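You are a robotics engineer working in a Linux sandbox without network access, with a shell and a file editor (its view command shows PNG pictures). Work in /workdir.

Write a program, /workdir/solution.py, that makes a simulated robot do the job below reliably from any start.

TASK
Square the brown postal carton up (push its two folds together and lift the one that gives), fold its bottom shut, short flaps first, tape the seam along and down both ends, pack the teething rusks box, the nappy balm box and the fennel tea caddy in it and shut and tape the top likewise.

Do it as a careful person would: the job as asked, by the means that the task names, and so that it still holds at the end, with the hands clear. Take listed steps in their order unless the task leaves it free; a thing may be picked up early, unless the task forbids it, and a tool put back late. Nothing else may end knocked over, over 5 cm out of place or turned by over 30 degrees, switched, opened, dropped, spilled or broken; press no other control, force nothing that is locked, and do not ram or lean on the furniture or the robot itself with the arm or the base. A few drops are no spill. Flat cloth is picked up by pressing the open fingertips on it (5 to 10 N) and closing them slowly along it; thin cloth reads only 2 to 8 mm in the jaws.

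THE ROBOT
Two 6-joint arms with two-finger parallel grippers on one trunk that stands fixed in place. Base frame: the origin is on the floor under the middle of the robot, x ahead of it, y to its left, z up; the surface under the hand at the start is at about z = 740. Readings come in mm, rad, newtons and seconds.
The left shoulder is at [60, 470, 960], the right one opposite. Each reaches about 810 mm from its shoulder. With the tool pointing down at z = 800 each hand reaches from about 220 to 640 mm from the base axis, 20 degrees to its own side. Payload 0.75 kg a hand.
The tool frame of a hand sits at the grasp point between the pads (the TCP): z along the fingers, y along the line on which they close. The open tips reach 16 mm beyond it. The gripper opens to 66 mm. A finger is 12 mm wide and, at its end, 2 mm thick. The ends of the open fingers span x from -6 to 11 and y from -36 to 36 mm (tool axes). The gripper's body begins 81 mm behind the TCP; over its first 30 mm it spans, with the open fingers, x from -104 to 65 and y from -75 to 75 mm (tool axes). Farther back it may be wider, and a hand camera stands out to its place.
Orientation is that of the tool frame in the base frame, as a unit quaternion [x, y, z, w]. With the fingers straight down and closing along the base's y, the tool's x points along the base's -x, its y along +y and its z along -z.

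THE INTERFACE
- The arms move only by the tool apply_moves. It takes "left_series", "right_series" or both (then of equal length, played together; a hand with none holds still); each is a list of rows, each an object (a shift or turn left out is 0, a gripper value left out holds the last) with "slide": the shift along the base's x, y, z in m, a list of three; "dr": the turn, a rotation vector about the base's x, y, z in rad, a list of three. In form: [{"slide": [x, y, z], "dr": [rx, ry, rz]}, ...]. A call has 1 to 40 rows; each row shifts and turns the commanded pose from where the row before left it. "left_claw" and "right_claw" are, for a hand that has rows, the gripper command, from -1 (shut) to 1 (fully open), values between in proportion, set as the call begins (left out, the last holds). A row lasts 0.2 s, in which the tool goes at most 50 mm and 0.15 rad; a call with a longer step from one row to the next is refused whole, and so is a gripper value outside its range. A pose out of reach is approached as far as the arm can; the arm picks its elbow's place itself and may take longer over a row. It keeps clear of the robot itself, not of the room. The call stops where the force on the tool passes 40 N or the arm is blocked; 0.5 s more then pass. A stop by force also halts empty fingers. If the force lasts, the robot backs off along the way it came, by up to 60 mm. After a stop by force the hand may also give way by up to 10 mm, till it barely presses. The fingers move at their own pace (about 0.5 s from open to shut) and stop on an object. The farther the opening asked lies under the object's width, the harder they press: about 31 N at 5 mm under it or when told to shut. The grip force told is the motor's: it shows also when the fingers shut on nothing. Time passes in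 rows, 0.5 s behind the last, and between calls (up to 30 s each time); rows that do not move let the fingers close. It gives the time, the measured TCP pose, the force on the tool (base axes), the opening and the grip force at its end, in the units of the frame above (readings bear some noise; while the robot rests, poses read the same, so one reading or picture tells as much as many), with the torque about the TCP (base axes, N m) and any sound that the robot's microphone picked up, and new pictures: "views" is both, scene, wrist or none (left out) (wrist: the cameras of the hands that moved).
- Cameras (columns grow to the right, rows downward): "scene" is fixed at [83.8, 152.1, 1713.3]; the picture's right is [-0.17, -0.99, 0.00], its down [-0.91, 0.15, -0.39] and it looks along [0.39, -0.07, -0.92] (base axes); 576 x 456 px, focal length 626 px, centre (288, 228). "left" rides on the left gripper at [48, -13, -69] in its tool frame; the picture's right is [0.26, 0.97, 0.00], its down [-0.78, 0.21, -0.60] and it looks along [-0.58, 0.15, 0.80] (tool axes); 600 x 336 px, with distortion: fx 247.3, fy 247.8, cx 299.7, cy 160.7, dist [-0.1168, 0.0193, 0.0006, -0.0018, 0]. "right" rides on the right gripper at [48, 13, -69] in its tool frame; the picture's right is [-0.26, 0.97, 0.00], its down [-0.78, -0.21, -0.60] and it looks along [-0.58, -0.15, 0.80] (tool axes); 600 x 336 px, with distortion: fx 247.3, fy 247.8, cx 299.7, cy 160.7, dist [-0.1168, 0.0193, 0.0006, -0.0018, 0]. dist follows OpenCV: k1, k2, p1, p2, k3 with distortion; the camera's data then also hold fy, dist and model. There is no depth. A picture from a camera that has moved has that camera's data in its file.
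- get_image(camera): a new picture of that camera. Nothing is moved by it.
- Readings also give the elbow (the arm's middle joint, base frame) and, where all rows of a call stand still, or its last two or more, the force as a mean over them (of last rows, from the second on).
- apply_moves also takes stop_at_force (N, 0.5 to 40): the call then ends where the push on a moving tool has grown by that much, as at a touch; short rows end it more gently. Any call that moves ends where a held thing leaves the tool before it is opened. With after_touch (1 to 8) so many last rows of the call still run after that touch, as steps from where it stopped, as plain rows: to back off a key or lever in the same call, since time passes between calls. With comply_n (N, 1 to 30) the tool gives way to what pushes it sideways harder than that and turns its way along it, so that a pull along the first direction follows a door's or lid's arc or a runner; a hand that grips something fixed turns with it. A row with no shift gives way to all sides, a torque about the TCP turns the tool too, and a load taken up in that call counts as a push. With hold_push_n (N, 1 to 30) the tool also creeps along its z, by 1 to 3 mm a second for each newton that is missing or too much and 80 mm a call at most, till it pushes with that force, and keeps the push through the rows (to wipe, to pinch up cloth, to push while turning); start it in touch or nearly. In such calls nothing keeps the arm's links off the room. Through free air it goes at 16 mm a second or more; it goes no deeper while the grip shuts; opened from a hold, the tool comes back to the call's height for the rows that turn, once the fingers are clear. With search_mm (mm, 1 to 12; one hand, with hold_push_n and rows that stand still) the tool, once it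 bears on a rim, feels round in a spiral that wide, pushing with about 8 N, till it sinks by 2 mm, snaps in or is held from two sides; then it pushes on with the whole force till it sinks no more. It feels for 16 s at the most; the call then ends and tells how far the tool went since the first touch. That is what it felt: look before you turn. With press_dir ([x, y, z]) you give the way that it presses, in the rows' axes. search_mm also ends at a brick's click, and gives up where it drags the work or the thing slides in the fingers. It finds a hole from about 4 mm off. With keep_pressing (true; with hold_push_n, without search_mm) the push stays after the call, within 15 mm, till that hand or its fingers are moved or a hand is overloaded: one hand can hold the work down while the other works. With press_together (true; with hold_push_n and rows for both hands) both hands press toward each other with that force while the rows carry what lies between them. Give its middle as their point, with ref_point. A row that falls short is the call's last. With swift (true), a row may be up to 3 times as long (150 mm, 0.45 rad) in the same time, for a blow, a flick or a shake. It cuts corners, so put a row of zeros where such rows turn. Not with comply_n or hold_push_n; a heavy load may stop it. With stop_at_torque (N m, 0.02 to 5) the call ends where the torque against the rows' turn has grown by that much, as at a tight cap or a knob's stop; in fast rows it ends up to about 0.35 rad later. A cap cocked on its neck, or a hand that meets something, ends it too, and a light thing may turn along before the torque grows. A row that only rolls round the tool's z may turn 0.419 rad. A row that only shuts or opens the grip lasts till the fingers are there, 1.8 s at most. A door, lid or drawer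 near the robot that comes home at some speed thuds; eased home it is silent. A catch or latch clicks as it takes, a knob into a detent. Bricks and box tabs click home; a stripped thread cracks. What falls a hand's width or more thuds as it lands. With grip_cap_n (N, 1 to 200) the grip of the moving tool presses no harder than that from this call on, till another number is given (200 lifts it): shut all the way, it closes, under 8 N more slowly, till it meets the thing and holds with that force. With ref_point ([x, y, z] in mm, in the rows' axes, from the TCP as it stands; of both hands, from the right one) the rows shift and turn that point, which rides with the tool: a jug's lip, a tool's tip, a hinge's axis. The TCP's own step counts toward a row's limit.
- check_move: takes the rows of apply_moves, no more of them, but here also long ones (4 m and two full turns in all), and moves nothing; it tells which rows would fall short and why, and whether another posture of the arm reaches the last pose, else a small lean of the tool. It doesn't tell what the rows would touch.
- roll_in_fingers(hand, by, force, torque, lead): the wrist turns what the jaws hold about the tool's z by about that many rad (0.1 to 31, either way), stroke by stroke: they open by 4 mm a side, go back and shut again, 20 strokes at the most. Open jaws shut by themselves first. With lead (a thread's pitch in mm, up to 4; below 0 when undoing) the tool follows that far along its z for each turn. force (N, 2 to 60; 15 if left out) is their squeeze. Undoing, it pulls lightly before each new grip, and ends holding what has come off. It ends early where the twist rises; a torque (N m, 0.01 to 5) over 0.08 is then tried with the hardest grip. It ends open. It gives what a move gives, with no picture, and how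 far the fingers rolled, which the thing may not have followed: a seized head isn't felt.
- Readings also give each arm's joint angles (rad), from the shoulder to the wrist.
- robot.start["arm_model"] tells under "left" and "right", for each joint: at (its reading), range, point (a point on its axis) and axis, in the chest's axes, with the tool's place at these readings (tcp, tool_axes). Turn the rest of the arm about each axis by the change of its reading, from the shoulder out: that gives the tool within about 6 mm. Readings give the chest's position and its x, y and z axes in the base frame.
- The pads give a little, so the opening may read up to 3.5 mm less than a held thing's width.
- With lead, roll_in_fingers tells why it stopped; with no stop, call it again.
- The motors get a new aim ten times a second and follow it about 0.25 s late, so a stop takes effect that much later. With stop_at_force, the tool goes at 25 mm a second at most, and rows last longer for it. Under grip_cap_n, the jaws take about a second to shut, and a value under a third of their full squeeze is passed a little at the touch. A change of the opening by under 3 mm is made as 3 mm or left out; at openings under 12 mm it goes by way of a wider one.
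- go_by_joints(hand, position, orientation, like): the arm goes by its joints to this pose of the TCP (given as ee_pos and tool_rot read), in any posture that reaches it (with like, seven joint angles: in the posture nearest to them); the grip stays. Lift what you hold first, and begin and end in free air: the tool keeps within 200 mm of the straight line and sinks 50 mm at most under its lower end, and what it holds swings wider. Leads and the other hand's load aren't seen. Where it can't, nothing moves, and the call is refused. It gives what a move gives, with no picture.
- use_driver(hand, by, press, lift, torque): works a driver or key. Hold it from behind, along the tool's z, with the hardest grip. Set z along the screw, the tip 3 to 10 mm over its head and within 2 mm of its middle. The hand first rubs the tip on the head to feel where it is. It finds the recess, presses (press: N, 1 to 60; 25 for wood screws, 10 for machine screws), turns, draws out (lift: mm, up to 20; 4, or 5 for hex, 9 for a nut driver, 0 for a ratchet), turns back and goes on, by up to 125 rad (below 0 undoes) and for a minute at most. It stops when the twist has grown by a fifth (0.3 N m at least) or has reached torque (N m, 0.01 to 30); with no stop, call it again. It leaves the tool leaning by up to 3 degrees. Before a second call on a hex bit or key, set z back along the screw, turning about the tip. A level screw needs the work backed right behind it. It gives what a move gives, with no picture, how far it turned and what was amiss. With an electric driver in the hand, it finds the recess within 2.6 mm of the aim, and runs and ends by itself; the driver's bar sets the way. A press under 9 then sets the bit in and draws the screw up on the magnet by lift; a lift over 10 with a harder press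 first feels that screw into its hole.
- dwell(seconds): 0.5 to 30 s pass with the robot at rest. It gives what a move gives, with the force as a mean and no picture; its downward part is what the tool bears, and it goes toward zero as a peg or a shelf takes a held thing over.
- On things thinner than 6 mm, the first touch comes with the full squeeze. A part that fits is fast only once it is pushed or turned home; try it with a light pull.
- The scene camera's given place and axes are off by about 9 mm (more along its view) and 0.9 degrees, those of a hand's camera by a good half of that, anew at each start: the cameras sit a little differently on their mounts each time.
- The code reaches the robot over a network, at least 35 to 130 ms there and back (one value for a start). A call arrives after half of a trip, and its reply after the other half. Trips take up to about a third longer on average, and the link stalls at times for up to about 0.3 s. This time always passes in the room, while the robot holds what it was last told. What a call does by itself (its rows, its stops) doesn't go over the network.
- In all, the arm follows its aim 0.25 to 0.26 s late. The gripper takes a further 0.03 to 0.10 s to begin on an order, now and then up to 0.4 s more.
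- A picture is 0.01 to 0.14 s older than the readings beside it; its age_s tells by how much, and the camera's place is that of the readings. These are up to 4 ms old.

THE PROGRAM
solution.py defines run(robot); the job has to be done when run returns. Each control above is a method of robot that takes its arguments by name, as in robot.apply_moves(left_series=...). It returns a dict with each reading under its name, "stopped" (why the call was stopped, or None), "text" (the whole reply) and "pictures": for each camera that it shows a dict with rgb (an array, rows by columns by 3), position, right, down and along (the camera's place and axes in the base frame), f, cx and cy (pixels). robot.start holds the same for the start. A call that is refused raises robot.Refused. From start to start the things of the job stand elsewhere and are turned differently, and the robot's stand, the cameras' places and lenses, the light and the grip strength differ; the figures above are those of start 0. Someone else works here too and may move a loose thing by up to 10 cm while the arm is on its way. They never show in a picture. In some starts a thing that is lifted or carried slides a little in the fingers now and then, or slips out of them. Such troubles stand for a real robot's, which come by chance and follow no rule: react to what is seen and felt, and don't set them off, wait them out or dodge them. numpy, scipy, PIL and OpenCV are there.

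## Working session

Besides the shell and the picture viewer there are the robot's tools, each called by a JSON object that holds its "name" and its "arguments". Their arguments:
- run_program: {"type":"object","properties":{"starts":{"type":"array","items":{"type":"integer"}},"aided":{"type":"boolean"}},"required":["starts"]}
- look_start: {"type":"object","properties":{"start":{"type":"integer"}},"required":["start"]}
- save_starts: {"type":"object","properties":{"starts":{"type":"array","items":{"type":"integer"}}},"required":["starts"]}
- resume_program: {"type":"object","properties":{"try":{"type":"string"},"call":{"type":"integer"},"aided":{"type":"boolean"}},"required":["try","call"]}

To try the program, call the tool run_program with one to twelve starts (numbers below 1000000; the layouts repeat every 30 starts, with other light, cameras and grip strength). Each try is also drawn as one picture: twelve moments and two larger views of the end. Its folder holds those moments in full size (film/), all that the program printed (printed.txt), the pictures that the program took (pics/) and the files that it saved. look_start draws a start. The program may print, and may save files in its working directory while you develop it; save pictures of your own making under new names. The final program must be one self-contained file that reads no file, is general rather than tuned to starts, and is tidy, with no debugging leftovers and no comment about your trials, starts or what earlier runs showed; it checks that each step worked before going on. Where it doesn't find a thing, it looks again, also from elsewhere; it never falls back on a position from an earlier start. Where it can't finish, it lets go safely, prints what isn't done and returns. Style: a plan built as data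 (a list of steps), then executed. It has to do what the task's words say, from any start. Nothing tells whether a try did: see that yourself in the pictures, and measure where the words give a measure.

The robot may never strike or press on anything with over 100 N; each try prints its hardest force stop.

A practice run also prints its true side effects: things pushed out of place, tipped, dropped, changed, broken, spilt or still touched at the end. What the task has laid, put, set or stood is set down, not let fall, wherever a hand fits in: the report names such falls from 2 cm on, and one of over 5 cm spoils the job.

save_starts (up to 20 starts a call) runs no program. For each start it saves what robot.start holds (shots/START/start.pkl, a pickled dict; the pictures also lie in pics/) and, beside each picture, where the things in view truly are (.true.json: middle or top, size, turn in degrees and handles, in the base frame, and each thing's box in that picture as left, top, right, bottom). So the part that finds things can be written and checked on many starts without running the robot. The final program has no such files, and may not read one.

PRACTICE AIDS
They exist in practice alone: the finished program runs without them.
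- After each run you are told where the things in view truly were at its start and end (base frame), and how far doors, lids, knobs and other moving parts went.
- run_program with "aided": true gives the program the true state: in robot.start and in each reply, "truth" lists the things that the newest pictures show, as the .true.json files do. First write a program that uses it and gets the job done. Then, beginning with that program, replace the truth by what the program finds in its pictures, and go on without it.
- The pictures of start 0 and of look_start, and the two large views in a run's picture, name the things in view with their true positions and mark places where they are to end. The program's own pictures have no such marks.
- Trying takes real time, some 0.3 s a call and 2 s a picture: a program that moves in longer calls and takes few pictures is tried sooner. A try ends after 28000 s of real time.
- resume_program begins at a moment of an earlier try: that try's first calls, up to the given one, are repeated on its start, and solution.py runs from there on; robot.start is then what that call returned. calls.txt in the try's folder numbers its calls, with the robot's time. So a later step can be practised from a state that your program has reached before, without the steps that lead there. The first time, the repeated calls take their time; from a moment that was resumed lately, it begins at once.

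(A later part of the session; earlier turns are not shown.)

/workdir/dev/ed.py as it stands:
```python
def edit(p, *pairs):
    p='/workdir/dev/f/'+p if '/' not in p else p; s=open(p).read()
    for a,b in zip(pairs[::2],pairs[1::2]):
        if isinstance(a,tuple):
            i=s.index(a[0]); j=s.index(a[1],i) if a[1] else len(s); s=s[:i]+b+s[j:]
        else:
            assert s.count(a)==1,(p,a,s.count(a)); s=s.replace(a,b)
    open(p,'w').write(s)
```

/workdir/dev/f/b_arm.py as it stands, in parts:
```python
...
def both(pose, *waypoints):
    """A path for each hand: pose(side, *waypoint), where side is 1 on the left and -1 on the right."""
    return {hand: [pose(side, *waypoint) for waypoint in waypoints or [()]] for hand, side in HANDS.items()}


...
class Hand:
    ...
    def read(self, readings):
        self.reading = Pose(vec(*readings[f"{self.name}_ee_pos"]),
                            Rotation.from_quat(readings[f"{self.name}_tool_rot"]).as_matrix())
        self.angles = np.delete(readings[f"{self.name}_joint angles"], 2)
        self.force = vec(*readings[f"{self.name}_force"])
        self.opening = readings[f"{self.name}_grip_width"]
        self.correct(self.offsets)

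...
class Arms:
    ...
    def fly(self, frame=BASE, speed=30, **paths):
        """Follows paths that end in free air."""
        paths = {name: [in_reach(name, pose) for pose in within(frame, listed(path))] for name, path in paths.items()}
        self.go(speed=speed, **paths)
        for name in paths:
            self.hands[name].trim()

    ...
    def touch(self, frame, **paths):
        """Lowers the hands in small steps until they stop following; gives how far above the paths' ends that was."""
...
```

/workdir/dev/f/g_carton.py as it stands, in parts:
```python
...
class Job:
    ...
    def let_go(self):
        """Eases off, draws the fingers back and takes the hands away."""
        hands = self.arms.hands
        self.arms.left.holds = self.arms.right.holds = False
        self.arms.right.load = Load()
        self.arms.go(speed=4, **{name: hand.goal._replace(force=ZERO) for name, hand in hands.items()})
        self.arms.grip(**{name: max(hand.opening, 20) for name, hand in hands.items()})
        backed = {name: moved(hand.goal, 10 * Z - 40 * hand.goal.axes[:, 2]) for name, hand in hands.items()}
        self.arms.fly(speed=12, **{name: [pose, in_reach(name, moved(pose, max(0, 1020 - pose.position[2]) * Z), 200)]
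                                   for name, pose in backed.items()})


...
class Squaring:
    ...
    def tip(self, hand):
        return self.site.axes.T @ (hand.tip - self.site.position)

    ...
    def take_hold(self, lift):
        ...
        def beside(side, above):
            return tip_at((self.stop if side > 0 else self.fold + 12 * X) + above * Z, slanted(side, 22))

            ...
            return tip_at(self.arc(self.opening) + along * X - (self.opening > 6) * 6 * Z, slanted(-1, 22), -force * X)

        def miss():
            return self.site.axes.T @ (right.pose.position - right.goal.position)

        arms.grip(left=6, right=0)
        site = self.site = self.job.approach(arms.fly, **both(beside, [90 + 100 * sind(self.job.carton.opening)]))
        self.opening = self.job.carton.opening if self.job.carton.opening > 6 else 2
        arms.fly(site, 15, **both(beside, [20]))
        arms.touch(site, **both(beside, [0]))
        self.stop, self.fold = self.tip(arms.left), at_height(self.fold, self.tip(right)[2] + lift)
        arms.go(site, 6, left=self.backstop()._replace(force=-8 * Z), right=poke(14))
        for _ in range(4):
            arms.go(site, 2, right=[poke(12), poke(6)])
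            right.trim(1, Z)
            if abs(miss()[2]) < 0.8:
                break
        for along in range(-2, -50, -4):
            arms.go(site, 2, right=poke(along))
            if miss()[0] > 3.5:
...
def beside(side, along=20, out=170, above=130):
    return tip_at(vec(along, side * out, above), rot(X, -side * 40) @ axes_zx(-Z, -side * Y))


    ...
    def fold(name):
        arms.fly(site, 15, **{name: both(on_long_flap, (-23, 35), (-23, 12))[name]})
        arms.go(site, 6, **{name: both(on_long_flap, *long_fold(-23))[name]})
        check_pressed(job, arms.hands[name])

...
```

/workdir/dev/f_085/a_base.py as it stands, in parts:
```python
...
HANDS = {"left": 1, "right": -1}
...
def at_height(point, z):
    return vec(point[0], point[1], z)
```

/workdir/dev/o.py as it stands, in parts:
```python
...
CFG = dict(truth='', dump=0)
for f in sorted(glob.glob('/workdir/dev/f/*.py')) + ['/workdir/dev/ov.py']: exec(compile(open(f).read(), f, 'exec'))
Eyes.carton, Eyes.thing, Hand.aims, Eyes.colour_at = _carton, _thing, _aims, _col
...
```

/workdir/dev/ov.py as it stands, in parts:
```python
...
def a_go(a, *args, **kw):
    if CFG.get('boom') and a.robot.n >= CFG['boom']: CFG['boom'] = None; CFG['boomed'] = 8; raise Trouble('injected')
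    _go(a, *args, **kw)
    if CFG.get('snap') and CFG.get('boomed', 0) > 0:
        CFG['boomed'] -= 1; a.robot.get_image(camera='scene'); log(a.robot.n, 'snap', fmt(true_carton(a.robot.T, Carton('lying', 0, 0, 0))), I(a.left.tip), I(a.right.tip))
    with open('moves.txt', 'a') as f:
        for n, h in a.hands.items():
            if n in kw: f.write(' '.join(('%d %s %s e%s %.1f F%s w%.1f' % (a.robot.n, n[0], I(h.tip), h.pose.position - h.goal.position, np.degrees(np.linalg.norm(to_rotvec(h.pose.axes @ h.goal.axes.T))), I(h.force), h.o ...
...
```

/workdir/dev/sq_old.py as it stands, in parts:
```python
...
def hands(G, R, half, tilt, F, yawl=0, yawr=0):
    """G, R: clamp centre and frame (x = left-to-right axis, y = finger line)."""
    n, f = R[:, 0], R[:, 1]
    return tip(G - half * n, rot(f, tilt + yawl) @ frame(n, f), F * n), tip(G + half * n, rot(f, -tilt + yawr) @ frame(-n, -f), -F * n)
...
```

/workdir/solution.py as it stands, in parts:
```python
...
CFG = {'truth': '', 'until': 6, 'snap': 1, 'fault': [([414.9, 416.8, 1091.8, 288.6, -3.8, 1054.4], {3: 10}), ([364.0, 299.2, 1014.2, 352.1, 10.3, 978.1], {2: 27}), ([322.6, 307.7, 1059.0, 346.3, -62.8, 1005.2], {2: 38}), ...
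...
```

```bash
cd /workdir; cut -c1-130 runs/087_start32/log.txt | grep -v "^!!" | sed -n '12,34p'; awk '$1>=80 && $1<=92' runs/087_start32/moves.txt; echo; cut -c1-130 runs/087_start33/log.txt | grep -v "^!!" | grep -A100 "injected" | awk '/carton 3/{c++; if(c>1)next} !/carton 3/{c=0} {print}' | head -75
```

```text
55 span 406.3
56 span 397.0
TROUBLE injected
62 snap lying [416 -45 -91 82 0 0 0 0] [395 79 748] [398 -196 914]
64 snap lying [414 -51 -92 86 0 0 0 0] [395 78 750] [398 -197 914]
66 snap lying [408 -29 -82 25 0 0 0 0] [395 102 1008] [395 -224 1003]
68 snap lying [408 -29 -82 25 0 0 0 0] [279 299 984] [300 -379 983]
70 snap lying [408 -29 -82 25 0 0 0 0] [279 300 984] [298 -380 983]
72 snap lying [408 -29 -82 25 0 0 0 0] [359 190 1044] [360 -291 1043]
75 carton 3 lying [408 -29 -82 25 0 0 0 0] err [-0.9 -0.6 0.5] [0 0 0 0 0] 7.3s
===== 1 drag_into_reach call 75 t96
===== 2 square_up call 75 t96
77 snap lying [408 -29 -82 25 0 0 0 0] [360 189 1044] [360 -289 1044]
79 snap lying [408 -29 -82 25 0 0 0 0] [372 101 876] [437 -332 873]
82 carton 3 lying [408 -29 -82 25 0 0 0 0] err [-0.5 -1.6 0.4] [0 0 0 0 0] 0.7s
83 STOP stopped in row 9 (right hand): the force on the tool passed its limit at 46 N (the reading
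TROUBLE stopped in row 9 (right hand): the force on the tool passed its limit at 46 N (the readings are from after the stop); the 
92 carton 3 lying [408 -29 -82 25 0 0 0 0] err [-0.6 -1. 0.3] [0 0 0 0 0] 7.1s
===== 1 drag_into_reach call 92 t128
===== 2 square_up call 92 t128
97 carton 3 lying [408 -29 -82 25 0 0 0 0] err [-0.5 -1.9 0.3] [0 0 0 0 0] 0.7s
98 STOP stopped in row 9 (right hand): the force on the tool passed its limit at 44 N (the reading
TROUBLE stopped in row 9 (right hand): the force on the tool passed its limit at 44 N (the readings are from after the stop); the 
84 l [370 102 768] e[0.1 0.2 1.2] 0.2 F[0 -1 -5] w5.5
84 r [446 -329 796] e[-2.1 -1.8 -0.3] 0.7 F[-6 0 0] w0.0
85 l [372 100 770] e[1.6 -1.8 3.3] 0.7 F[4 -4 -6] w20.3
85 r [447 -326 799] e[-1.4 1.6 2.6] 0.7 F[-4 0 6] w19.2
86 l [376 111 1021] e[6.5 -5.3 15.7] 2.1 F[1 0 -6] w20.3
86 r [450 -346 1009] e[1.2 -2.2 3.5] 0.1 F[0 0 -6] w20.0
87 l [281 298 990] e[1.3 -1.7 5.9] 0.5 F[6 -6 1] w20.3
87 r [301 -380 986] e[0.6 0.4 2. ] 0.2 F[8 2 3] w20.0
88 l [279 301 987] e[-0.7 0.5 2.8] 0.3 F[5 -4 3] w65.8
88 r [300 -379 985] e[0.3 0.5 0.9] 0.3 F[8 2 2] w66.0
89 l [361 190 1045] e[0.7 -0.2 0.7] 0.5 F[-7 6 -6] w65.8
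89 r [361 -290 1043] e[0.8 -0.1 -0.9] 0.3 F[-7 -4 -5] w66.0

TROUBLE injected
58 snap lying [329 40 -90 34 0 0 0 0] [302 163 743] [304 -220 844]
60 snap lying [332 34 -89 39 0 0 0 0] [303 161 745] [313 -230 844]
62 snap lying [325 34 -89 3 0 0 0 0] [300 176 1004] [301 -237 1007]
64 snap lying [325 34 -89 3 0 0 0 0] [280 299 984] [300 -381 985]
66 snap lying [325 34 -89 3 0 0 0 0] [280 301 984] [299 -382 985]
68 snap lying [325 34 -89 3 0 0 0 0] [360 190 1043] [360 -290 1042]
71 carton 3 lying [325 34 -89 3 0 0 0 0] err [-7.4 -0.7 0.2] [-1 0 0 0 0] 6.8s
===== 1 drag_into_reach call 71 t91
===== 2 square_up call 71 t91
73 snap lying [325 34 -89 3 0 0 0 0] [359 189 1044] [360 -290 1043]
75 snap lying [325 34 -89 3 0 0 0 0] [299 167 838] [309 -271 836]
78 carton 3 lying [325 34 -89 3 0 0 0 0] err [-6.2 0.1 0.2] [0 0 0 0 0] 0.8s
93 span 409.5
95 span 401.6
96 span 391.7
TROUBLE the fingers met nothing
121 carton 3 lying [325 -195 -76 43 0 0 0 0] err [-6.1 -1.4 0.2] [1 0 0 0 0] 6.8s
===== 1 drag_into_reach call 121 t179
===== 2 square_up call 121 t179
126 carton 3 lying [324 -193 -76 43 0 0 0 0] err [-4.6 -6.4 0.5] [2 0 0 0 0] 0.8s
142 span 378.5
143 span 348.3
165 carton 1 lying [421 -59 -89 86 0 0 0 0] err [-6.8 -2.4 0.6] [0 0 0 0 0] 0.5s
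===== 3 stand_up call 165 t332
171 carton 3 lying [421 -59 -89 86 0 0 0 0] err [-2.7 -1.4 0.5] [0 0 0 0 0] 0.8s
180 carton 1 inverted [344 -16 89 90 0 0 1 -1] err [-4.8 -0.4 0.6] [-1 4 -1 1 0] 0.4s
===== 4 spread_long_flaps call 180 t362
186 carton 3 inverted [344 -16 89 90 0 0 1 -1] err [-3.2 -0.6 0.9] [0 -1 0 1 0] 0.8s
TROUBLE injected
191 snap inverted [344 -16 90 92 -30 -31 1 -1] [218 -17 984] [462 -45 984]
193 snap inverted [343 -15 -87 94 -23 -21 -1 1] [220 -18 986] [459 -43 984]
195 snap inverted [354 -26 -80 106 -15 -13 -1 1] [194 -7 1021] [479 -80 1011]
197 snap inverted [350 -38 78 105 -12 -12 1 -1] [280 299 985] [299 -381 985]
199 snap inverted [350 -38 78 105 -12 -12 1 -1] [280 301 985] [300 -381 985]
201 snap inverted [350 -38 78 105 -12 -12 1 -1] [359 189 1042] [361 -289 1043]
204 carton 3 inverted [350 -38 78 105 -12 -12 1 -1] err [2.4 5.2 0. ] [-12 -1 6 0 0] 3.7s
===== 4 spread_long_flaps call 216 t395
===== 5 fold_bottom_short_flaps call 216 t395
218 snap inverted [350 -38 78 105 -12 -12 1 -1] [389 150 1116] [310 -223 1114]
220 snap inverted [350 -38 78 105 -12 -12 1 -1] [389 149 1116] [309 -223 1114]
224 carton 3 inverted [350 -38 78 105 -12 -12 1 -1] err [-1.5 0.2 0.8] [0 -3 1 -2 2] 0.9s
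TROUBLE injected
227 snap inverted [350 -38 78 105 -12 -12 1 -1] [377 99 989] [322 -175 989]
229 snap inverted [350 -38 78 105 -12 -12 1 -1] [377 99 990] [322 -175 989]
231 snap inverted [350 -38 78 105 -12 -12 1 -1] [384 125 1029] [315 -200 1031]
233 snap inverted [350 -38 78 105 -12 -12 1 -1] [280 301 985] [300 -380 985]
235 snap inverted [350 -38 78 105 -12 -12 1 -1] [279 301 985] [300 -381 984]
237 snap inverted [350 -38 78 105 -12 -12 1 -1] [360 190 1043] [361 -290 1042]
240 carton 3 inverted [350 -38 78 105 -12 -12 1 -1] err [-1.1 0.8 0.6] [0 -3 2 -1 2] 3.7s
===== 5 fold_bottom_short_flaps call 252 t446
254 snap inverted [350 -38 78 105 -12 -12 1 -1] [387 148 1113] [311 -224 1114]
256 snap inverted [350 -38 78 105 -12 -12 1 -1] [388 147 1113] [310 -224 1114]
260 carton 3 inverted [350 -38 78 105 -12 -12 1 -1] err [-1.4 1.9 1. ] [0 -3 1 -3 2] 0.9s
262 STOP stopped in row 37 (right hand): the force on the tool passed its limit at 42 N (the readin
TROUBLE stopped in row 37 (right hand): the force on the tool passed its limit at 42 N (the readings are from after the stop); the
271 carton 3 inverted [355 -15 146 125 -10 -14 2 1] UNSEEN 3.7s
===== 5 fold_bottom_short_flaps call 271 t505
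277 carton 3 inverted [355 -16 146 125 -10 -14 2 1] UNSEEN 0.9s
TROUBLE the carton isn't to be seen as expected
286 carton 3 inverted [355 -15 145 125 -10 -14 2 1] UNSEEN 3.6s
===== 5 fold_bottom_short_flaps call 286 t535
292 carton 3 inverted [354 -15 145 124 -10 -14 2 1] UNSEEN 0.8s
TROUBLE the carton isn't to be seen as expected
301 carton 3 inverted [354 -15 145 124 -10 -14 2 1] UNSEEN 3.2s
===== END
```

```bash
cd /workdir; cut -c1-130 runs/087_start33/log.txt | grep -v "^!!" | head -12; awk '$1>=79 && $1<=118' runs/087_start33/moves.txt; ls runs/087_start33/film; sed -n '96,103p' runs/087_start33/calls.txt
```

```text
===== 0 survey call 0 t0
5 carton 1 lying [441 16 -91 2 0 0 0 0] err [-30.7 4. -0.5] [0 0 0 0 0] 0.3s
9 carton 3 lying [441 16 -91 2 0 0 0 0] err [-11.3 -0.7 0.2] [0 0 0 0 0] 0.6s
13 carton 3 lying [441 16 -91 2 0 0 0 0] err [-9. -0.6 0.4] [0 0 0 0 0] 0.7s
17 carton 3 lying [441 16 -91 2 0 0 0 0] err [-6.8 -2.5 0.7] [-1 0 0 0 0] 0.7s
===== 1 drag_into_reach call 17 t15
22 carton 3 lying [441 16 -91 2 0 0 0 0] err [-7. -2.1 0.6] [0 0 0 0 0] 0.6s
32 carton 1 lying [324 25 -90 2 0 0 0 0] err [-6.7 -3.3 0. ] [0 0 0 0 0] 0.3s
===== 2 square_up call 32 t36
37 carton 3 lying [324 25 -90 2 0 0 0 0] err [-7.3 -0. 0. ] [0 0 0 0 0] 0.7s
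53 span 409.2
55 span 402.6
79 l [301 169 762] e[0.1 -0. 0.3] 0.4 F[1 -1 4] w6.8
79 r [310 -270 761] e[-0. 0.2 -0. ] 0.2 F[1 0 3] w0.0
80 l [299 170 747] e[-2.1 1.5 -1.8] 0.6 F[-1 2 5] w6.8
80 r [307 -271 747] e[-2.5 -1. -0.8] 0.5 F[-2 -2 3] w0.0
81 l [299 170 744] e[-2.2 1.4 -2.4] 0.6 F[-2 2 4] w6.8
81 r [307 -271 745] e[-2.4 -0.9 -0.6] 0.5 F[-3 -2 4] w0.0
82 l [299 170 743] e[-2. 1.6 -0.6] 0.6 F[-6 6 13] w7.0
82 r [308 -270 742] e[-1.7 0. -0.3] 0.1 F[-2 -2 5] w0.0
83 l [299 170 743] e[-1.7 1.5 1.7] 0.6 F[-8 10 17] w7.2
83 r [309 -270 742] e[-1.4 -0.1 1.9] 0.4 F[-7 -8 21] w0.0
84 l [299 171 743] e[-0.4 0.4 -0.2] 0.5 F[0 1 15] w5.9
84 r [309 -271 750] e[-0.9 0.9 -0.4] 0.3 F[4 2 -8] w0.0
85 r [308 -264 750] e[-1.6 0.5 -0.6] 0.2 F[-4 -3 3] w0.0
86 r [309 -256 750] e[-1. -0.3 -0.1] 0.1 F[-5 -2 3] w0.0
87 r [309 -253 750] e[-0.7 -0.8 0. ] 0.1 F[-5 -4 4] w0.0
88 r [309 -248 750] e[-0.5 -0.4 0. ] 0.1 F[-5 -3 3] w0.0
89 r [309 -244 750] e[-0.9 -0.3 0.1] 0.1 F[-5 -5 3] w0.0
90 r [309 -241 750] e[-0.8 -0.5 0. ] 0.1 F[-5 -4 4] w0.0
91 r [310 -239 750] e[0.7 -3.3 -0.5] 0.2 F[-6 -6 4] w0.0
92 r [311 -239 748] e[1.4 -6.6 -2.1] 0.6 F[-4 -10 5] w0.0
93 l [299 171 743] e[-0.5 0.9 -0.2] 0.6 F[-3 10 14] w4.7
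93 r [310 -238 752] e[1. 0.4 1.9] 0.4 F[8 -5 -5] w0.0
94 l [299 171 743] e[-0.4 1. -0.4] 0.5 F[-5 14 22] w4.1
94 r [312 -234 779] e[2.3 2.2 4.7] 1.2 F[-4 -18 -4] w0.0
95 l [299 172 743] e[-0.4 1.2 -0.5] 0.6 F[-4 14 22] w3.8
95 r [314 -224 810] e[4.3 4.1 7.3] 1.6 F[-2 -14 -3] w0.0
96 l [299 171 743] e[-0.5 0.8 0.2] 0.7 F[0 4 1] w5.4
96 r [310 -207 844] e[1.4 0.6 2. ] 0.5 F[1 -5 -4] w0.0
97 l [299 171 743] e[-0.4 0.7 0.3] 0.6 F[-2 2 -2] w5.8
97 r [308 -153 892] e[0.1 0.8 2.6] 0.7 F[-6 -7 2] w0.0
98 l [300 172 746] e[0.9 1.6 -2.5] 0.4 F[2 0 -7] w6.1
99 l [393 77 749] e[0.3 0. -1. ] 0.4 F[1 0 1] w6.5
99 r [393 -191 910] e[-2.1 1.3 0.9] 0.2 F[2 -3 4] w0.0
100 r [393 -190 914] e[-2.1 2.1 1.2] 0.4 F[1 -1 -5] w0.0
101 r [393 -190 915] e[-1.7 2.2 2.1] 0.4 F[1 -1 -5] w27.9
102 r [394 -182 920] e[-0.9 1.8 2.5] 0.6 F[1 -1 4] w27.9
103 r [394 -181 916] e[-1. 2.1 1. ] 0.5 F[1 -2 4] w27.9
104 r [395 -182 914] e[-0.5 1.9 1.7] 0.6 F[1 -1 4] w27.9
105 r [395 -182 911] e[-0.1 1.8 1.4] 0.7 F[0 -2 3] w27.9
106 r [395 -182 910] e[-0.5 1.7 2. ] 0.5 F[2 -1 4] w27.9
107 r [395 -182 907] e[-0.1 1.7 2.2] 0.6 F[1 -1 4] w27.9
108 r [395 -182 904] e[0.4 1.8 1.5] 0.6 F[1 -2 4] w27.9
109 r [395 -182 902] e[-0.5 1.8 2. ] 0.6 F[2 -2 5] w27.9
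110 r [395 -182 899] e[-0.3 1.6 1.8] 0.5 F[2 -1 5] w27.9
111 r [396 -182 896] e[0.6 1.7 1.4] 0.6 F[2 -1 5] w27.9
112 r [395 -182 894] e[0.1 1.1 1.7] 0.6 F[1 -1 4] w27.9
113 l [392 81 745] e[-1.1 3.9 -5.2] 0.8 F[-1 2 2] w6.5
113 r [396 -186 891] e[1.2 -2. -1.2] 0.2 F[0 0 2] w27.9
114 l [392 78 748] e[-0.9 1.4 -2.5] 0.6 F[-4 3 6] w19.3
114 r [397 -187 891] e[1.8 -3.2 -1.5] 0.2 F[0 -2 3] w27.7
115 l [394 102 1006] e[0.4 -0.2 -1.3] 0.2 F[-2 1 -5] w20.5
115 r [394 -213 1009] e[-1.1 0.8 -0.4] 0.4 F[1 1 -7] w27.9
116 l [281 299 985] e[0.8 -1.4 0.9] 0.3 F[6 -6 1] w20.5
116 r [300 -378 986] e[0.2 1.7 2.2] 0.6 F[8 3 1] w28.1
117 l [279 299 985] e[-0.6 -0.7 0.6] 0.2 F[6 -5 2] w66.1
117 r [299 -381 985] e[-0.8 -1. 1. ] 0.2 F[4 2 2] w66.1
118 l [360 192 1042] e[-0.4 1.7 -1.6] 0.5 F[-8 9 -6] w66.1
118 r [360 -290 1043] e[0.4 -0.4 -1.2] 0.4 F[-8 -5 -5] w66.1
00_0s.png
01_52s.png
02_111s.png
03_207s.png
04_370s.png
05_400s.png
06_426s.png
07_451s.png
08_463s.png
09_477s.png
10_536s.png
11_566s.png
96 135.3 s apply_moves
97 138.9 s apply_moves
98 140.6 s apply_moves
99 148.1 s apply_moves
100 149.1 s apply_moves
101 150.8 s apply_moves
102 152.0 s apply_moves
103 153.1 s apply_moves
```

```bash
cd /workdir; for d in runs/08[0-7]_start*; do [ -f $d/log.txt ] && echo "$(basename $d) $(grep -m1 -A0 'carton 3 lying \[3[0-3]' $d/log.txt | cut -d' ' -f5-12) -> $(grep -m1 'carton 1 lying \[[0-9 -]* [89][0-9] 0 0 0 0\]' $d/log.txt | cut -d' ' -f5-8)"; done
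```

```text
080_start30 [325 20 -90 2 0 0 0 0] -> [418 -58 -91 86
080_start35 [323 25 -90 2 0 0 0 0] -> [413 -42 -90 87
080_start37 [321 24 -90 2 0 0 0 0] -> 
080_start42 [316 23 -90 2 0 0 0 0] -> [414 -43 -91 86
080_start43 [302 15 -90 2 0 0 0 0] -> 
080_start49 [321 17 -91 2 0 0 0 0] -> [412 -63 -91 89
081_start37 [322 26 -91 2 0 0 0 0] -> [410 -54 -91 86
081_start43 [321 14 -90 2 0 0 0 0] -> [410 -59 -89 88
081_start49 [319 23 -90 2 0 0 0 0] -> [409 -56 -89 86
082_start31 [319 19 -90 2 0 0 0 0] -> [412 -47 -89 88
082_start32 [321 23 -90 2 0 0 0 0] -> [412 -47 -91 86
082_start33 [327 25 -91 2 0 0 0 0] -> [418 -54 -91 87
082_start34 [321 19 -90 2 0 0 0 0] -> [412 -49 -90 86
082_start36 [320 20 -90 2 0 0 0 0] -> [411 -47 -89 88
082_start38 [318 17 -90 2 0 0 0 0] -> [414 -58 -88 89
083_start39 [317 22 -89 2 0 0 0 0] -> [408 -36 -90 90
083_start40 [319 18 -91 2 0 0 0 0] -> [410 -50 -90 88
083_start41 [323 20 -91 2 0 0 0 0] -> [413 -56 -90 85
083_start44 [318 28 -90 2 0 0 0 0] -> [406 -44 -90 88
083_start45 [331 25 -92 2 0 0 0 0] -> [417 -43 -91 92
083_start46 [324 20 -91 2 0 0 0 0] -> [412 -56 -90 90
084_start40 [317 19 -91 2 0 0 0 0] -> [410 -50 -90 87
084_start46 [324 22 -92 2 0 0 0 0] -> [411 -44 -91 87
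084_start47 [321 20 -90 2 0 0 0 0] -> [416 -48 -89 87
084_start48 [328 18 -90 2 0 0 0 0] -> [420 -49 -90 86
086_start31 [319 17 -90 2 0 0 0 0] -> [412 -55 -89 88
086_start32 [323 23 -91 2 0 0 0 0] -> 
086_start33 [332 23 -91 2 0 0 0 0] -> [420 -41 -95 92
086_start34 [319 19 -90 2 0 0 0 0] -> 
087_start31 [320 18 -89 2 0 0 0 0] -> [412 -45 -89 86
087_start32 [324 23 -91 2 0 0 0 0] -> 
087_start33 [324 25 -90 2 0 0 0 0] -> [421 -59 -89 86
087_start34 [318 19 -90 2 0 0 0 0] -> 
```

```bash
cd /workdir; python3 - <<'E'
exec(open('dev/ed.py').read())
edit('dev/ov.py',
'''    if CFG.get('snap') and CFG.get('boomed', 0) > 0:
        CFG['boomed'] -= 1;''', '''    if CFG.get('snap') and (CFG.get('boomed', 0) > 0 or 1 < CFG['snap'] <= a.robot.n):
        CFG['boomed'] = CFG.get('boomed', 0) - 1;''')
edit('dev/f/g_carton.py',
'''max(hand.opening, 20) for''', '''max(hand.opening, 40) for''')
E
dev/B until=2 halt=1 snap=86 from=087_start33:2:1
```

```text
resume /workdir/runs/087_start33 call 71
```

{"name": "resume_program", "arguments": {"try": "runs/087_start33", "call": 71, "aided": true}}

```text
start 33: the program ran to its end; ended at 242 s after 75 calls; force stops 0; side effects: none; picture: runs/088_start33/film.png
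truly, at the start (base frame, mm): brown postal carton middle [441.0, 16.0, 742.0], turned -91.0 degrees; teething rusks box middle [494.0, 307.0, 779.0], turned -87.0 degrees; brown postal carton inside top [397.0, 17.0, 828.0], turned -91.0 degrees; nappy balm box middle [319.0, 299.0, 761.0], turned -83.0 degrees; fennel tea caddy middle [407.0, 303.0, 780.0], turned -87.0 degrees; brown postal carton front bottom flap middle [348.0, 17.0, 742.0], turned to 0.0 degrees (shut 90.0, open 0.0); brown postal carton left bottom flap middle [352.0, 53.0, 749.0], turned to 0.0 degrees (shut 90.0, open 0.0); brown postal carton back bottom flap middle [345.0, -152.0, 752.0], turned to 0.0 degrees (shut 90.0, open 0.0); brown postal carton left wall middle [442.0, 51.0, 749.0], turned to 2.0 degrees (shut 90.0, open 0.0); brown postal carton back wall middle [439.0, -154.0, 752.0], turned to 178.0 degrees (shut 90.0, open 0.0); cream goods tray middle [409.0, 303.0, 747.0], turned -87.0 degrees; brown postal carton left top flap middle [532.0, 50.0, 749.0], turned to 0.0 degrees (shut 90.0, open 0.0); brown postal carton front top flap middle [535.0, 15.0, 742.0], turned to 0.0 degrees (shut 90.0, open 0.0); brown postal carton back top flap middle [533.0, -155.0, 752.0], turned to 0.0 degrees (shut 90.0, open 0.0); red tape gun middle [459.0, -416.0, 769.0], turned 31.0 degrees
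truly, at the end (base frame, mm): brown postal carton middle [412.0, -35.0, 742.0], turned -83.0 degrees; teething rusks box middle [494.0, 307.0, 779.0], turned -87.0 degrees; brown postal carton inside top [367.0, -41.0, 828.0], turned -83.0 degrees; nappy balm box middle [319.0, 299.0, 761.0], turned -83.0 degrees; fennel tea caddy middle [407.0, 303.0, 780.0], turned -87.0 degrees; brown postal carton right wall middle [428.0, -162.0, 828.0], turned to 86.0 degrees (shut 90.0, open 0.0); brown postal carton right bottom flap middle [339.0, -173.0, 828.0], turned to -0.1 degrees (shut 90.0, open 0.0); brown postal carton back wall middle [413.0, -47.0, 915.0], turned to 94.0 degrees (shut 90.0, open 0.0); brown postal carton back bottom flap middle [320.0, -58.0, 915.0], turned to 0.0 degrees (shut 90.0, open 0.0); brown postal carton right top flap middle [517.0, -150.0, 828.0], turned to -0.1 degrees (shut 90.0, open 0.0); brown postal carton left wall middle [397.0, 80.0, 829.0], turned to 86.0 degrees (shut 90.0, open 0.0); brown postal carton back top flap middle [506.0, -35.0, 915.0], turned to 0.1 degrees (shut 90.0, open 0.0); brown postal carton left top flap middle [486.0, 91.0, 829.0], turned to 0.1 degrees (shut 90.0, open 0.0); cream goods tray middle [409.0, 303.0, 747.0], turned -87.0 degrees; brown postal carton left bottom flap middle [308.0, 69.0, 829.0], turned to 0.1 degrees (shut 90.0, open 0.0); red tape gun middle [459.0, -416.0, 769.0], turned 31.0 degrees
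truly, parts that move: brown postal carton front bottom flap turns from 90 (shut) to 0 (open) degrees: 0 at the start, 0 to 1.2 on the way, 1.2 at the end; brown postal carton left bottom flap turns from 90 (shut) to 0 (open) degrees: 0 at the start, 0 to 0.1 on the way, 0.1 at the end; brown postal carton back bottom flap turns from 90 (shut) to 0 (open) degrees: 0 at the start, 0 to 0 on the way, 0 at the end; brown postal carton left wall turns from 90 (shut) to 0 (open) degrees: 2 at the start, 2 to 135 on the way, 86 at the end; brown postal carton back wall turns from 90 (shut) to 0 (open) degrees: 178 at the start, 45 to 178 on the way, 94 at the end; brown postal carton left top flap turns from 90 (shut) to 0 (open) degrees: 0 at the start, 0 to 0.2 on the way, 0.1 at the end; brown postal carton front top flap turns from 90 (shut) to 0 (open) degrees: 0 at the start, 0 to 0.8 on the way, 0.6 at the end; brown postal carton back top flap turns from 90 (shut) to 0 (open) degrees: 0 at the start, 0 to 0.1 on the way, 0.1 at the end
```

```bash
cd /workdir; cut -c1-110 runs/088_start33/log.txt | tail -32
```

```text
93 snap lying [328 51 -89 3 0 0 0 0] [298 172 743] [310 -239 751]
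95 snap lying [328 52 -89 3 0 0 0 0] [298 172 743] [311 -238 751]
97 snap lying [328 52 -89 4 0 0 0 0] [298 172 743] [311 -238 753]
97 span 410.0
99 snap lying [328 53 -89 13 0 0 0 0] [298 172 743] [312 -233 780]
101 snap lying [329 53 -89 24 0 0 0 0] [298 172 743] [314 -224 811]
101 span 402.6
103 snap lying [328 50 -89 37 0 0 0 0] [298 172 743] [311 -208 844]
103 span 393.6
105 snap lying [328 49 -89 63 0 0 0 0] [298 172 743] [310 -153 894]
107 snap lying [328 49 -89 64 0 0 0 0] [298 174 744] [309 -152 894]
109 snap lying [421 -46 -91 84 0 0 0 0] [393 79 748] [396 -191 913]
111 snap lying [419 -46 -92 84 0 0 0 0] [393 79 748] [395 -190 915]
113 snap lying [416 -47 -93 85 0 0 0 0] [392 79 748] [396 -191 915]
115 snap lying [421 -46 -91 87 0 0 0 0] [392 79 747] [394 -181 918]
117 snap lying [421 -46 -91 88 0 0 0 0] [391 79 747] [394 -181 915]
119 snap lying [421 -46 -91 88 0 0 0 0] [391 79 747] [394 -180 913]
121 snap lying [421 -46 -91 89 0 0 0 0] [391 79 747] [394 -180 911]
123 snap lying [422 -45 -90 89 0 0 0 0] [391 79 747] [394 -180 908]
125 snap lying [422 -45 -90 90 0 0 0 0] [391 79 746] [394 -180 906]
127 snap lying [424 -45 -89 90 0 0 0 0] [391 79 746] [394 -179 905]
129 snap lying [424 -45 -89 90 0 0 0 0] [391 79 746] [395 -179 904]
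131 snap lying [424 -45 -89 91 0 0 0 0] [391 79 746] [395 -178 905]
133 snap lying [424 -45 -89 94 0 0 0 0] [390 79 746] [394 -170 904]
135 snap lying [424 -44 -89 101 0 0 0 0] [393 112 781] [393 -144 902]
137 snap lying [424 -44 -89 101 0 0 0 0] [393 238 942] [393 -144 902]
139 snap lying [427 -41 -87 135 0 0 0 0] [394 238 944] [395 -57 860]
143 snap lying [412 -35 -83 86 0 0 0 0] [395 238 949] [395 -181 905]
145 snap lying [412 -35 -83 86 0 0 0 0] [395 238 949] [394 -208 942]
146 carton 1 lying [412 -35 -83 86 0 0 0 0] err [-6.7 -0.8 0.8] [1 0 0 0 0] 0.5s
===== 3 stand_up call 146 t241
FAILED SystemError('until') [('run', 2006), ('run', 1838), ('succeeds', 1821), ('action', 1994)]
```

```bash
cd /workdir; python3 - <<'E'
exec(open('dev/ed.py').read())
edit('dev/f/g_carton.py',
'''        arms.fly(site, 15, **both(beside, [20]))
        arms.touch(site, **both(beside, [0]))
        self.stop, self.fold = self.tip(arms.left), at_height(self.fold, self.tip(right)[2] + lift)
''',
'''        feelers = ["left", "right"] if self.opening < 12 else ["left"]
        arms.fly(site, 15, **{name: beside(HANDS[name], 20) for name in feelers})
        arms.touch(site, **{name: beside(HANDS[name], 0) for name in feelers})
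        self.stop, self.fold[2] = self.tip(arms.left), self.tip(arms.hands[feelers[-1]])[2] + lift
''')
E
dev/B fault=32@2:27,4:9,6:9,8:4,9:40,10:9,11:11,12:14,13:18,17:8,18:9,20:70/34@5:9,9:100,10:11,11:13,16:9,18:12,20:105
```

```text
(no output)
```

{"name": "run_program", "arguments": {"starts": [32,34,61,62,63,64,66,67], "aided": true}}

```text
start 32: the program ran to its end; ended at 179 s after 110 calls; force stops 0; side effects: none; picture: runs/089_start32/film.png
truly, at the start (base frame, mm): brown postal carton middle [388.0, 53.0, 742.0], turned -91.0 degrees; teething rusks box middle [503.0, 275.0, 779.0], turned -88.0 degrees; brown postal carton inside top [343.0, 53.0, 828.0], turned -91.0 degrees; nappy balm box middle [328.0, 270.0, 761.0], turned -84.0 degrees; fennel tea caddy middle [416.0, 272.0, 780.0], turned -88.0 degrees; brown postal carton left wall middle [389.0, 88.0, 749.0], turned to 2.0 degrees (shut 90.0, open 0.0); brown postal carton front bottom flap middle [294.0, 54.0, 742.0], turned to 0.0 degrees (shut 90.0, open 0.0); brown postal carton left bottom flap middle [299.0, 89.0, 749.0], turned to 0.0 degrees (shut 90.0, open 0.0); brown postal carton back wall middle [385.0, -117.0, 752.0], turned to 178.0 degrees (shut 90.0, open 0.0); brown postal carton back bottom flap middle [291.0, -116.0, 752.0], turned to 0.0 degrees (shut 90.0, open 0.0); brown postal carton left top flap middle [478.0, 86.0, 749.0], turned to 0.0 degrees (shut 90.0, open 0.0); brown postal carton front top flap middle [482.0, 51.0, 742.0], turned to 0.0 degrees (shut 90.0, open 0.0); cream goods tray middle [418.0, 273.0, 747.0], turned -88.0 degrees; brown postal carton back top flap middle [479.0, -119.0, 752.0], turned to 0.0 degrees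 (shut 90.0, open 0.0); red tape gun middle [427.0, -332.0, 769.0], turned 17.0 degrees; postal carton leaflet middle [767.0, 99.0, 873.0], turned -78.0 degrees
truly, at the end (base frame, mm): brown postal carton middle [257.0, -9.0, 876.0], turned -77.0 degrees; teething rusks box middle [503.0, 275.0, 779.0], turned -88.0 degrees; brown postal carton inside top [342.0, 10.0, 921.0], turned -77.0 degrees; nappy balm box middle [328.0, 270.0, 761.0], turned -84.0 degrees; fennel tea caddy middle [416.0, 272.0, 780.0], turned -88.0 degrees; brown postal carton right bottom flap middle [352.0, -178.0, 966.0], turned to -0.9 degrees (shut 90.0, open 0.0); brown postal carton left bottom flap middle [303.0, 60.0, 966.0], turned to -0.1 degrees (shut 90.0, open 0.0); brown postal carton back bottom flap middle [398.0, -108.0, 970.0], turned to 1.2 degrees (shut 90.0, open 0.0); brown postal carton right wall middle [353.0, -177.0, 876.0], turned to 41.7 degrees (shut 90.0, open 0.0); brown postal carton left wall middle [303.0, 60.0, 876.0], turned to 41.7 degrees (shut 90.0, open 0.0); brown postal carton front bottom flap middle [258.0, -9.0, 970.0], turned to 1.1 degrees (shut 90.0, open 0.0); brown postal carton back wall middle [399.0, -108.0, 876.0], turned to 138.3 degrees (shut 90.0, open 0.0); brown postal carton right top flap middle [353.0, -177.0, 787.0], turned to 0.0 degrees (shut 90.0, open 0.0); red tape gun middle [426.0, -343.0, 769.0], turned 20.0 degrees; brown postal carton left top flap middle [303.0, 60.0, 787.0], turned to 0.0 degrees (shut 90.0, open 0.0); brown postal carton back top flap middle [398.0, -108.0, 783.0], turned to 1.4 degrees (shut 90.0, open 0.0)
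truly, parts that move: brown postal carton left wall turns from 90 (shut) to 0 (open) degrees: 2 at the start, 2 to 96 on the way, 41.7 at the end; brown postal carton front bottom flap turns from 90 (shut) to 0 (open) degrees: 0 at the start, 0 to 1.1 on the way, 1.1 at the end; brown postal carton left bottom flap turns from 90 (shut) to 0 (open) degrees: 0 at the start, -0.1 to 0 on the way, -0.1 at the end; brown postal carton back wall turns from 90 (shut) to 0 (open) degrees: 178 at the start, 84 to 178 on the way, 138.3 at the end; brown postal carton back bottom flap turns from 90 (shut) to 0 (open) degrees: 0 at the start, 0 to 1.4 on the way, 1.2 at the end; brown postal carton left top flap turns from 90 (shut) to 0 (open) degrees: 0 at the start, 0 to 0 on the way, 0 at the end; brown postal carton front top flap turns from 90 (shut) to 0 (open) degrees: 0 at the start, 0 to 0.5 on the way, 0.2 at the end; brown postal carton back top flap turns from 90 (shut) to 0 (open) degrees: 0 at the start, 0 to 1.4 on the way, 1.4 at the end
Trying to square the carton up: injected.
After that: the carton isn't to be seen as expected.
Trying to square the carton up: the carton isn't to be seen as expected.
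After that: the carton isn't to be seen as expected.
Trying to square the carton up: the carton isn't to be seen as expected.
After that: the carton isn't to be seen as expected.
Trying to square the carton up: the carton isn't to be seen as expected.
After that: the carton isn't to be seen as expected.
Not done: square the carton up; stand it bottom up; spread the long bottom flaps; fold the short bottom flaps; turn the seam toward the gun; fold the long bottom flaps; hold the bottom shut; tape the bottom; tip the carton over; set it on its bottom; pack the teething rusks box; pack the nappy balm box; pack the fennel tea caddy; turn the carton for its short flaps; fold the short top flaps; turn the seam toward the gun; fold the long top flaps; hold the top shut; tape the top; take the hands away

start 34: the program ran to its end; ended at 1091 s after 565 calls; force stops 0; side effects: none; picture: runs/089_start34/film.png
truly, at the start (base frame, mm): brown postal carton middle [378.0, 7.0, 742.0], turned -82.0 degrees; teething rusks box middle [567.0, 294.0, 779.0], turned -104.0 degrees; brown postal carton inside top [334.0, 1.0, 828.0], turned -82.0 degrees; nappy balm box middle [397.0, 336.0, 761.0], turned -100.0 degrees; fennel tea caddy middle [483.0, 315.0, 780.0], turned -104.0 degrees; brown postal carton front bottom flap middle [285.0, -6.0, 742.0], turned to 0.0 degrees (shut 90.0, open 0.0); brown postal carton left wall middle [373.0, 42.0, 749.0], turned to 2.0 degrees (shut 90.0, open 0.0); brown postal carton back wall middle [403.0, -161.0, 752.0], turned to 178.0 degrees (shut 90.0, open 0.0); brown postal carton left bottom flap middle [284.0, 29.0, 749.0], turned to 0.0 degrees (shut 90.0, open 0.0); brown postal carton back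 bottom flap middle [310.0, -174.0, 752.0], turned to 0.0 degrees (shut 90.0, open 0.0); brown postal carton front top flap middle [471.0, 21.0, 742.0], turned to 0.0 degrees (shut 90.0, open 0.0); brown postal carton left top flap middle [462.0, 55.0, 749.0], turned to 0.0 degrees (shut 90.0, open 0.0); brown postal carton back top flap middle [496.0, -147.0, 752.0], turned to 0.0 degrees (shut 90.0, open 0.0); cream goods tray middle [485.0, 314.0, 747.0], turned -104.0 degrees
truly, at the end (base frame, mm): brown postal carton middle [374.0, 140.0, 792.0], turned 0.0 degrees; teething rusks box middle [567.0, 294.0, 779.0], turned -104.0 degrees; brown postal carton inside top [374.0, 53.0, 748.0], turned 0.0 degrees; nappy balm box middle [397.0, 336.0, 761.0], turned -100.0 degrees; fennel tea caddy middle [483.0, 315.0, 780.0], turned -104.0 degrees; brown postal carton front top flap middle [374.0, 157.0, 882.0], turned to -24.0 degrees (shut 90.0, open 0.0); brown postal carton left top flap middle [255.0, 52.0, 882.0], turned to 0.0 degrees (shut 90.0, open 0.0); brown postal carton right top flap middle [499.0, 54.0, 882.0], turned to 0.0 degrees (shut 90.0, open 0.0); brown postal carton back top flap middle [381.0, -53.0, 882.0], turned to -26.3 degrees (shut 90.0, open 0.0); brown postal carton left wall middle [255.0, 52.0, 792.0], turned to 87.9 degrees (shut 90.0, open 0.0); brown postal carton right wall middle [499.0, 53.0, 792.0], turned to 87.9 degrees (shut 90.0, open 0.0); brown postal carton front bottom flap middle [374.0, 96.0, 742.0], turned to 90.3 degrees (shut 90.0, open 0.0); brown postal carton left bottom flap middle [299.0, 54.0, 746.0], turned to 91.0 degrees (shut 90.0, open 0.0); brown postal carton back wall middle [381.0, -34.0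, 792.0], turned to 92.1 degrees (shut 90.0, open 0.0); brown postal carton right bottom flap middle [456.0, 52.0, 748.0], turned to 92.6 degrees (shut 90.0, open 0.0); cream goods tray middle [485.0, 314.0, 747.0], turned -104.0 degrees
truly, parts that move: brown postal carton front bottom flap turns from 90 (shut) to 0 (open) degrees: 0 at the start, -32.9 to 90.4 on the way, 90.3 at the end; brown postal carton left wall turns from 90 (shut) to 0 (open) degrees: 2 at the start, 2 to 135 on the way, 87.9 at the end; brown postal carton back wall turns from 90 (shut) to 0 (open) degrees: 178 at the start, 45 to 178 on the way, 92.1 at the end; brown postal carton left bottom flap turns from 90 (shut) to 0 (open) degrees: 0 at the start, -0.8 to 156.1 on the way, 91 at the end; brown postal carton back bottom flap turns from 90 (shut) to 0 (open) degrees: 0 at the start, -32.5 to 90.5 on the way, 90 at the end; brown postal carton front top flap turns from 90 (shut) to 0 (open) degrees: 0 at the start, -48.7 to 2.4 on the way, -24 at the end; brown postal carton left top flap turns from 90 (shut) to 0 (open) degrees: 0 at the start, 0 to 0.1 on the way, 0 at the end; brown postal carton back top flap turns from 90 (shut) to 0 (open) degrees: 0 at the start, -53.2 to 3.3 on the way, -26.3 at the end
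Trying to fold the short bottom flaps: injected.
Trying to tape the bottom: injected.
Trying to tip the carton over: injected.
Trying to set it on its bottom: injected.
After that: the carton isn't to be seen as expected.
Trying to set it on its bottom: the carton isn't to be seen as expected.
After that: the carton isn't to be seen as expected.
Trying to set it on its bottom: the carton isn't to be seen as expected.
After that: the carton isn't to be seen as expected.
Trying to set it on its bottom: the carton isn't to be seen as expected.
Not done: set it on its bottom; pack the teething rusks box; pack the nappy balm box; pack the fennel tea caddy; turn the carton for its short flaps; fold the short top flaps; turn the seam toward the gun; fold the long top flaps; hold the top shut; tape the top; take the hands away

start 61: the program ran to its end; ended at 325 s after 202 calls; force stops 0; side effects: none; picture: runs/089_start61/film.png
truly, at the start (base frame, mm): brown postal carton middle [381.0, 5.0, 742.0], turned -86.0 degrees; teething rusks box middle [516.0, 367.0, 779.0], turned -68.0 degrees; brown postal carton inside top [337.0, 2.0, 828.0], turned -86.0 degrees; nappy balm box middle [354.0, 302.0, 761.0], turned -64.0 degrees; fennel tea caddy middle [436.0, 334.0, 780.0], turned -68.0 degrees; brown postal carton left bottom flap middle [289.0, 34.0, 749.0], turned to 0.0 degrees (shut 90.0, open 0.0); brown postal carton front bottom flap middle [288.0, -1.0, 742.0], turned to 0.0 degrees (shut 90.0, open 0.0); brown postal carton left wall middle [379.0, 40.0, 749.0], turned to 2.0 degrees (shut 90.0, open 0.0); brown postal carton back bottom flap middle [300.0, -171.0, 752.0], turned to 0.0 degrees (shut 90.0, open 0.0);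 cream goods tray middle [437.0, 335.0, 747.0], turned -68.0 degrees; brown postal carton left top flap middle [468.0, 47.0, 749.0], turned to 0.0 degrees (shut 90.0, open 0.0); brown postal carton back wall middle [393.0, -164.0, 752.0], turned to 178.0 degrees (shut 90.0, open 0.0); brown postal carton front top flap middle [475.0, 12.0, 742.0], turned to 0.0 degrees (shut 90.0, open 0.0); brown postal carton back top flap middle [487.0, -158.0, 752.0], turned to 0.0 degrees (shut 90.0, open 0.0)
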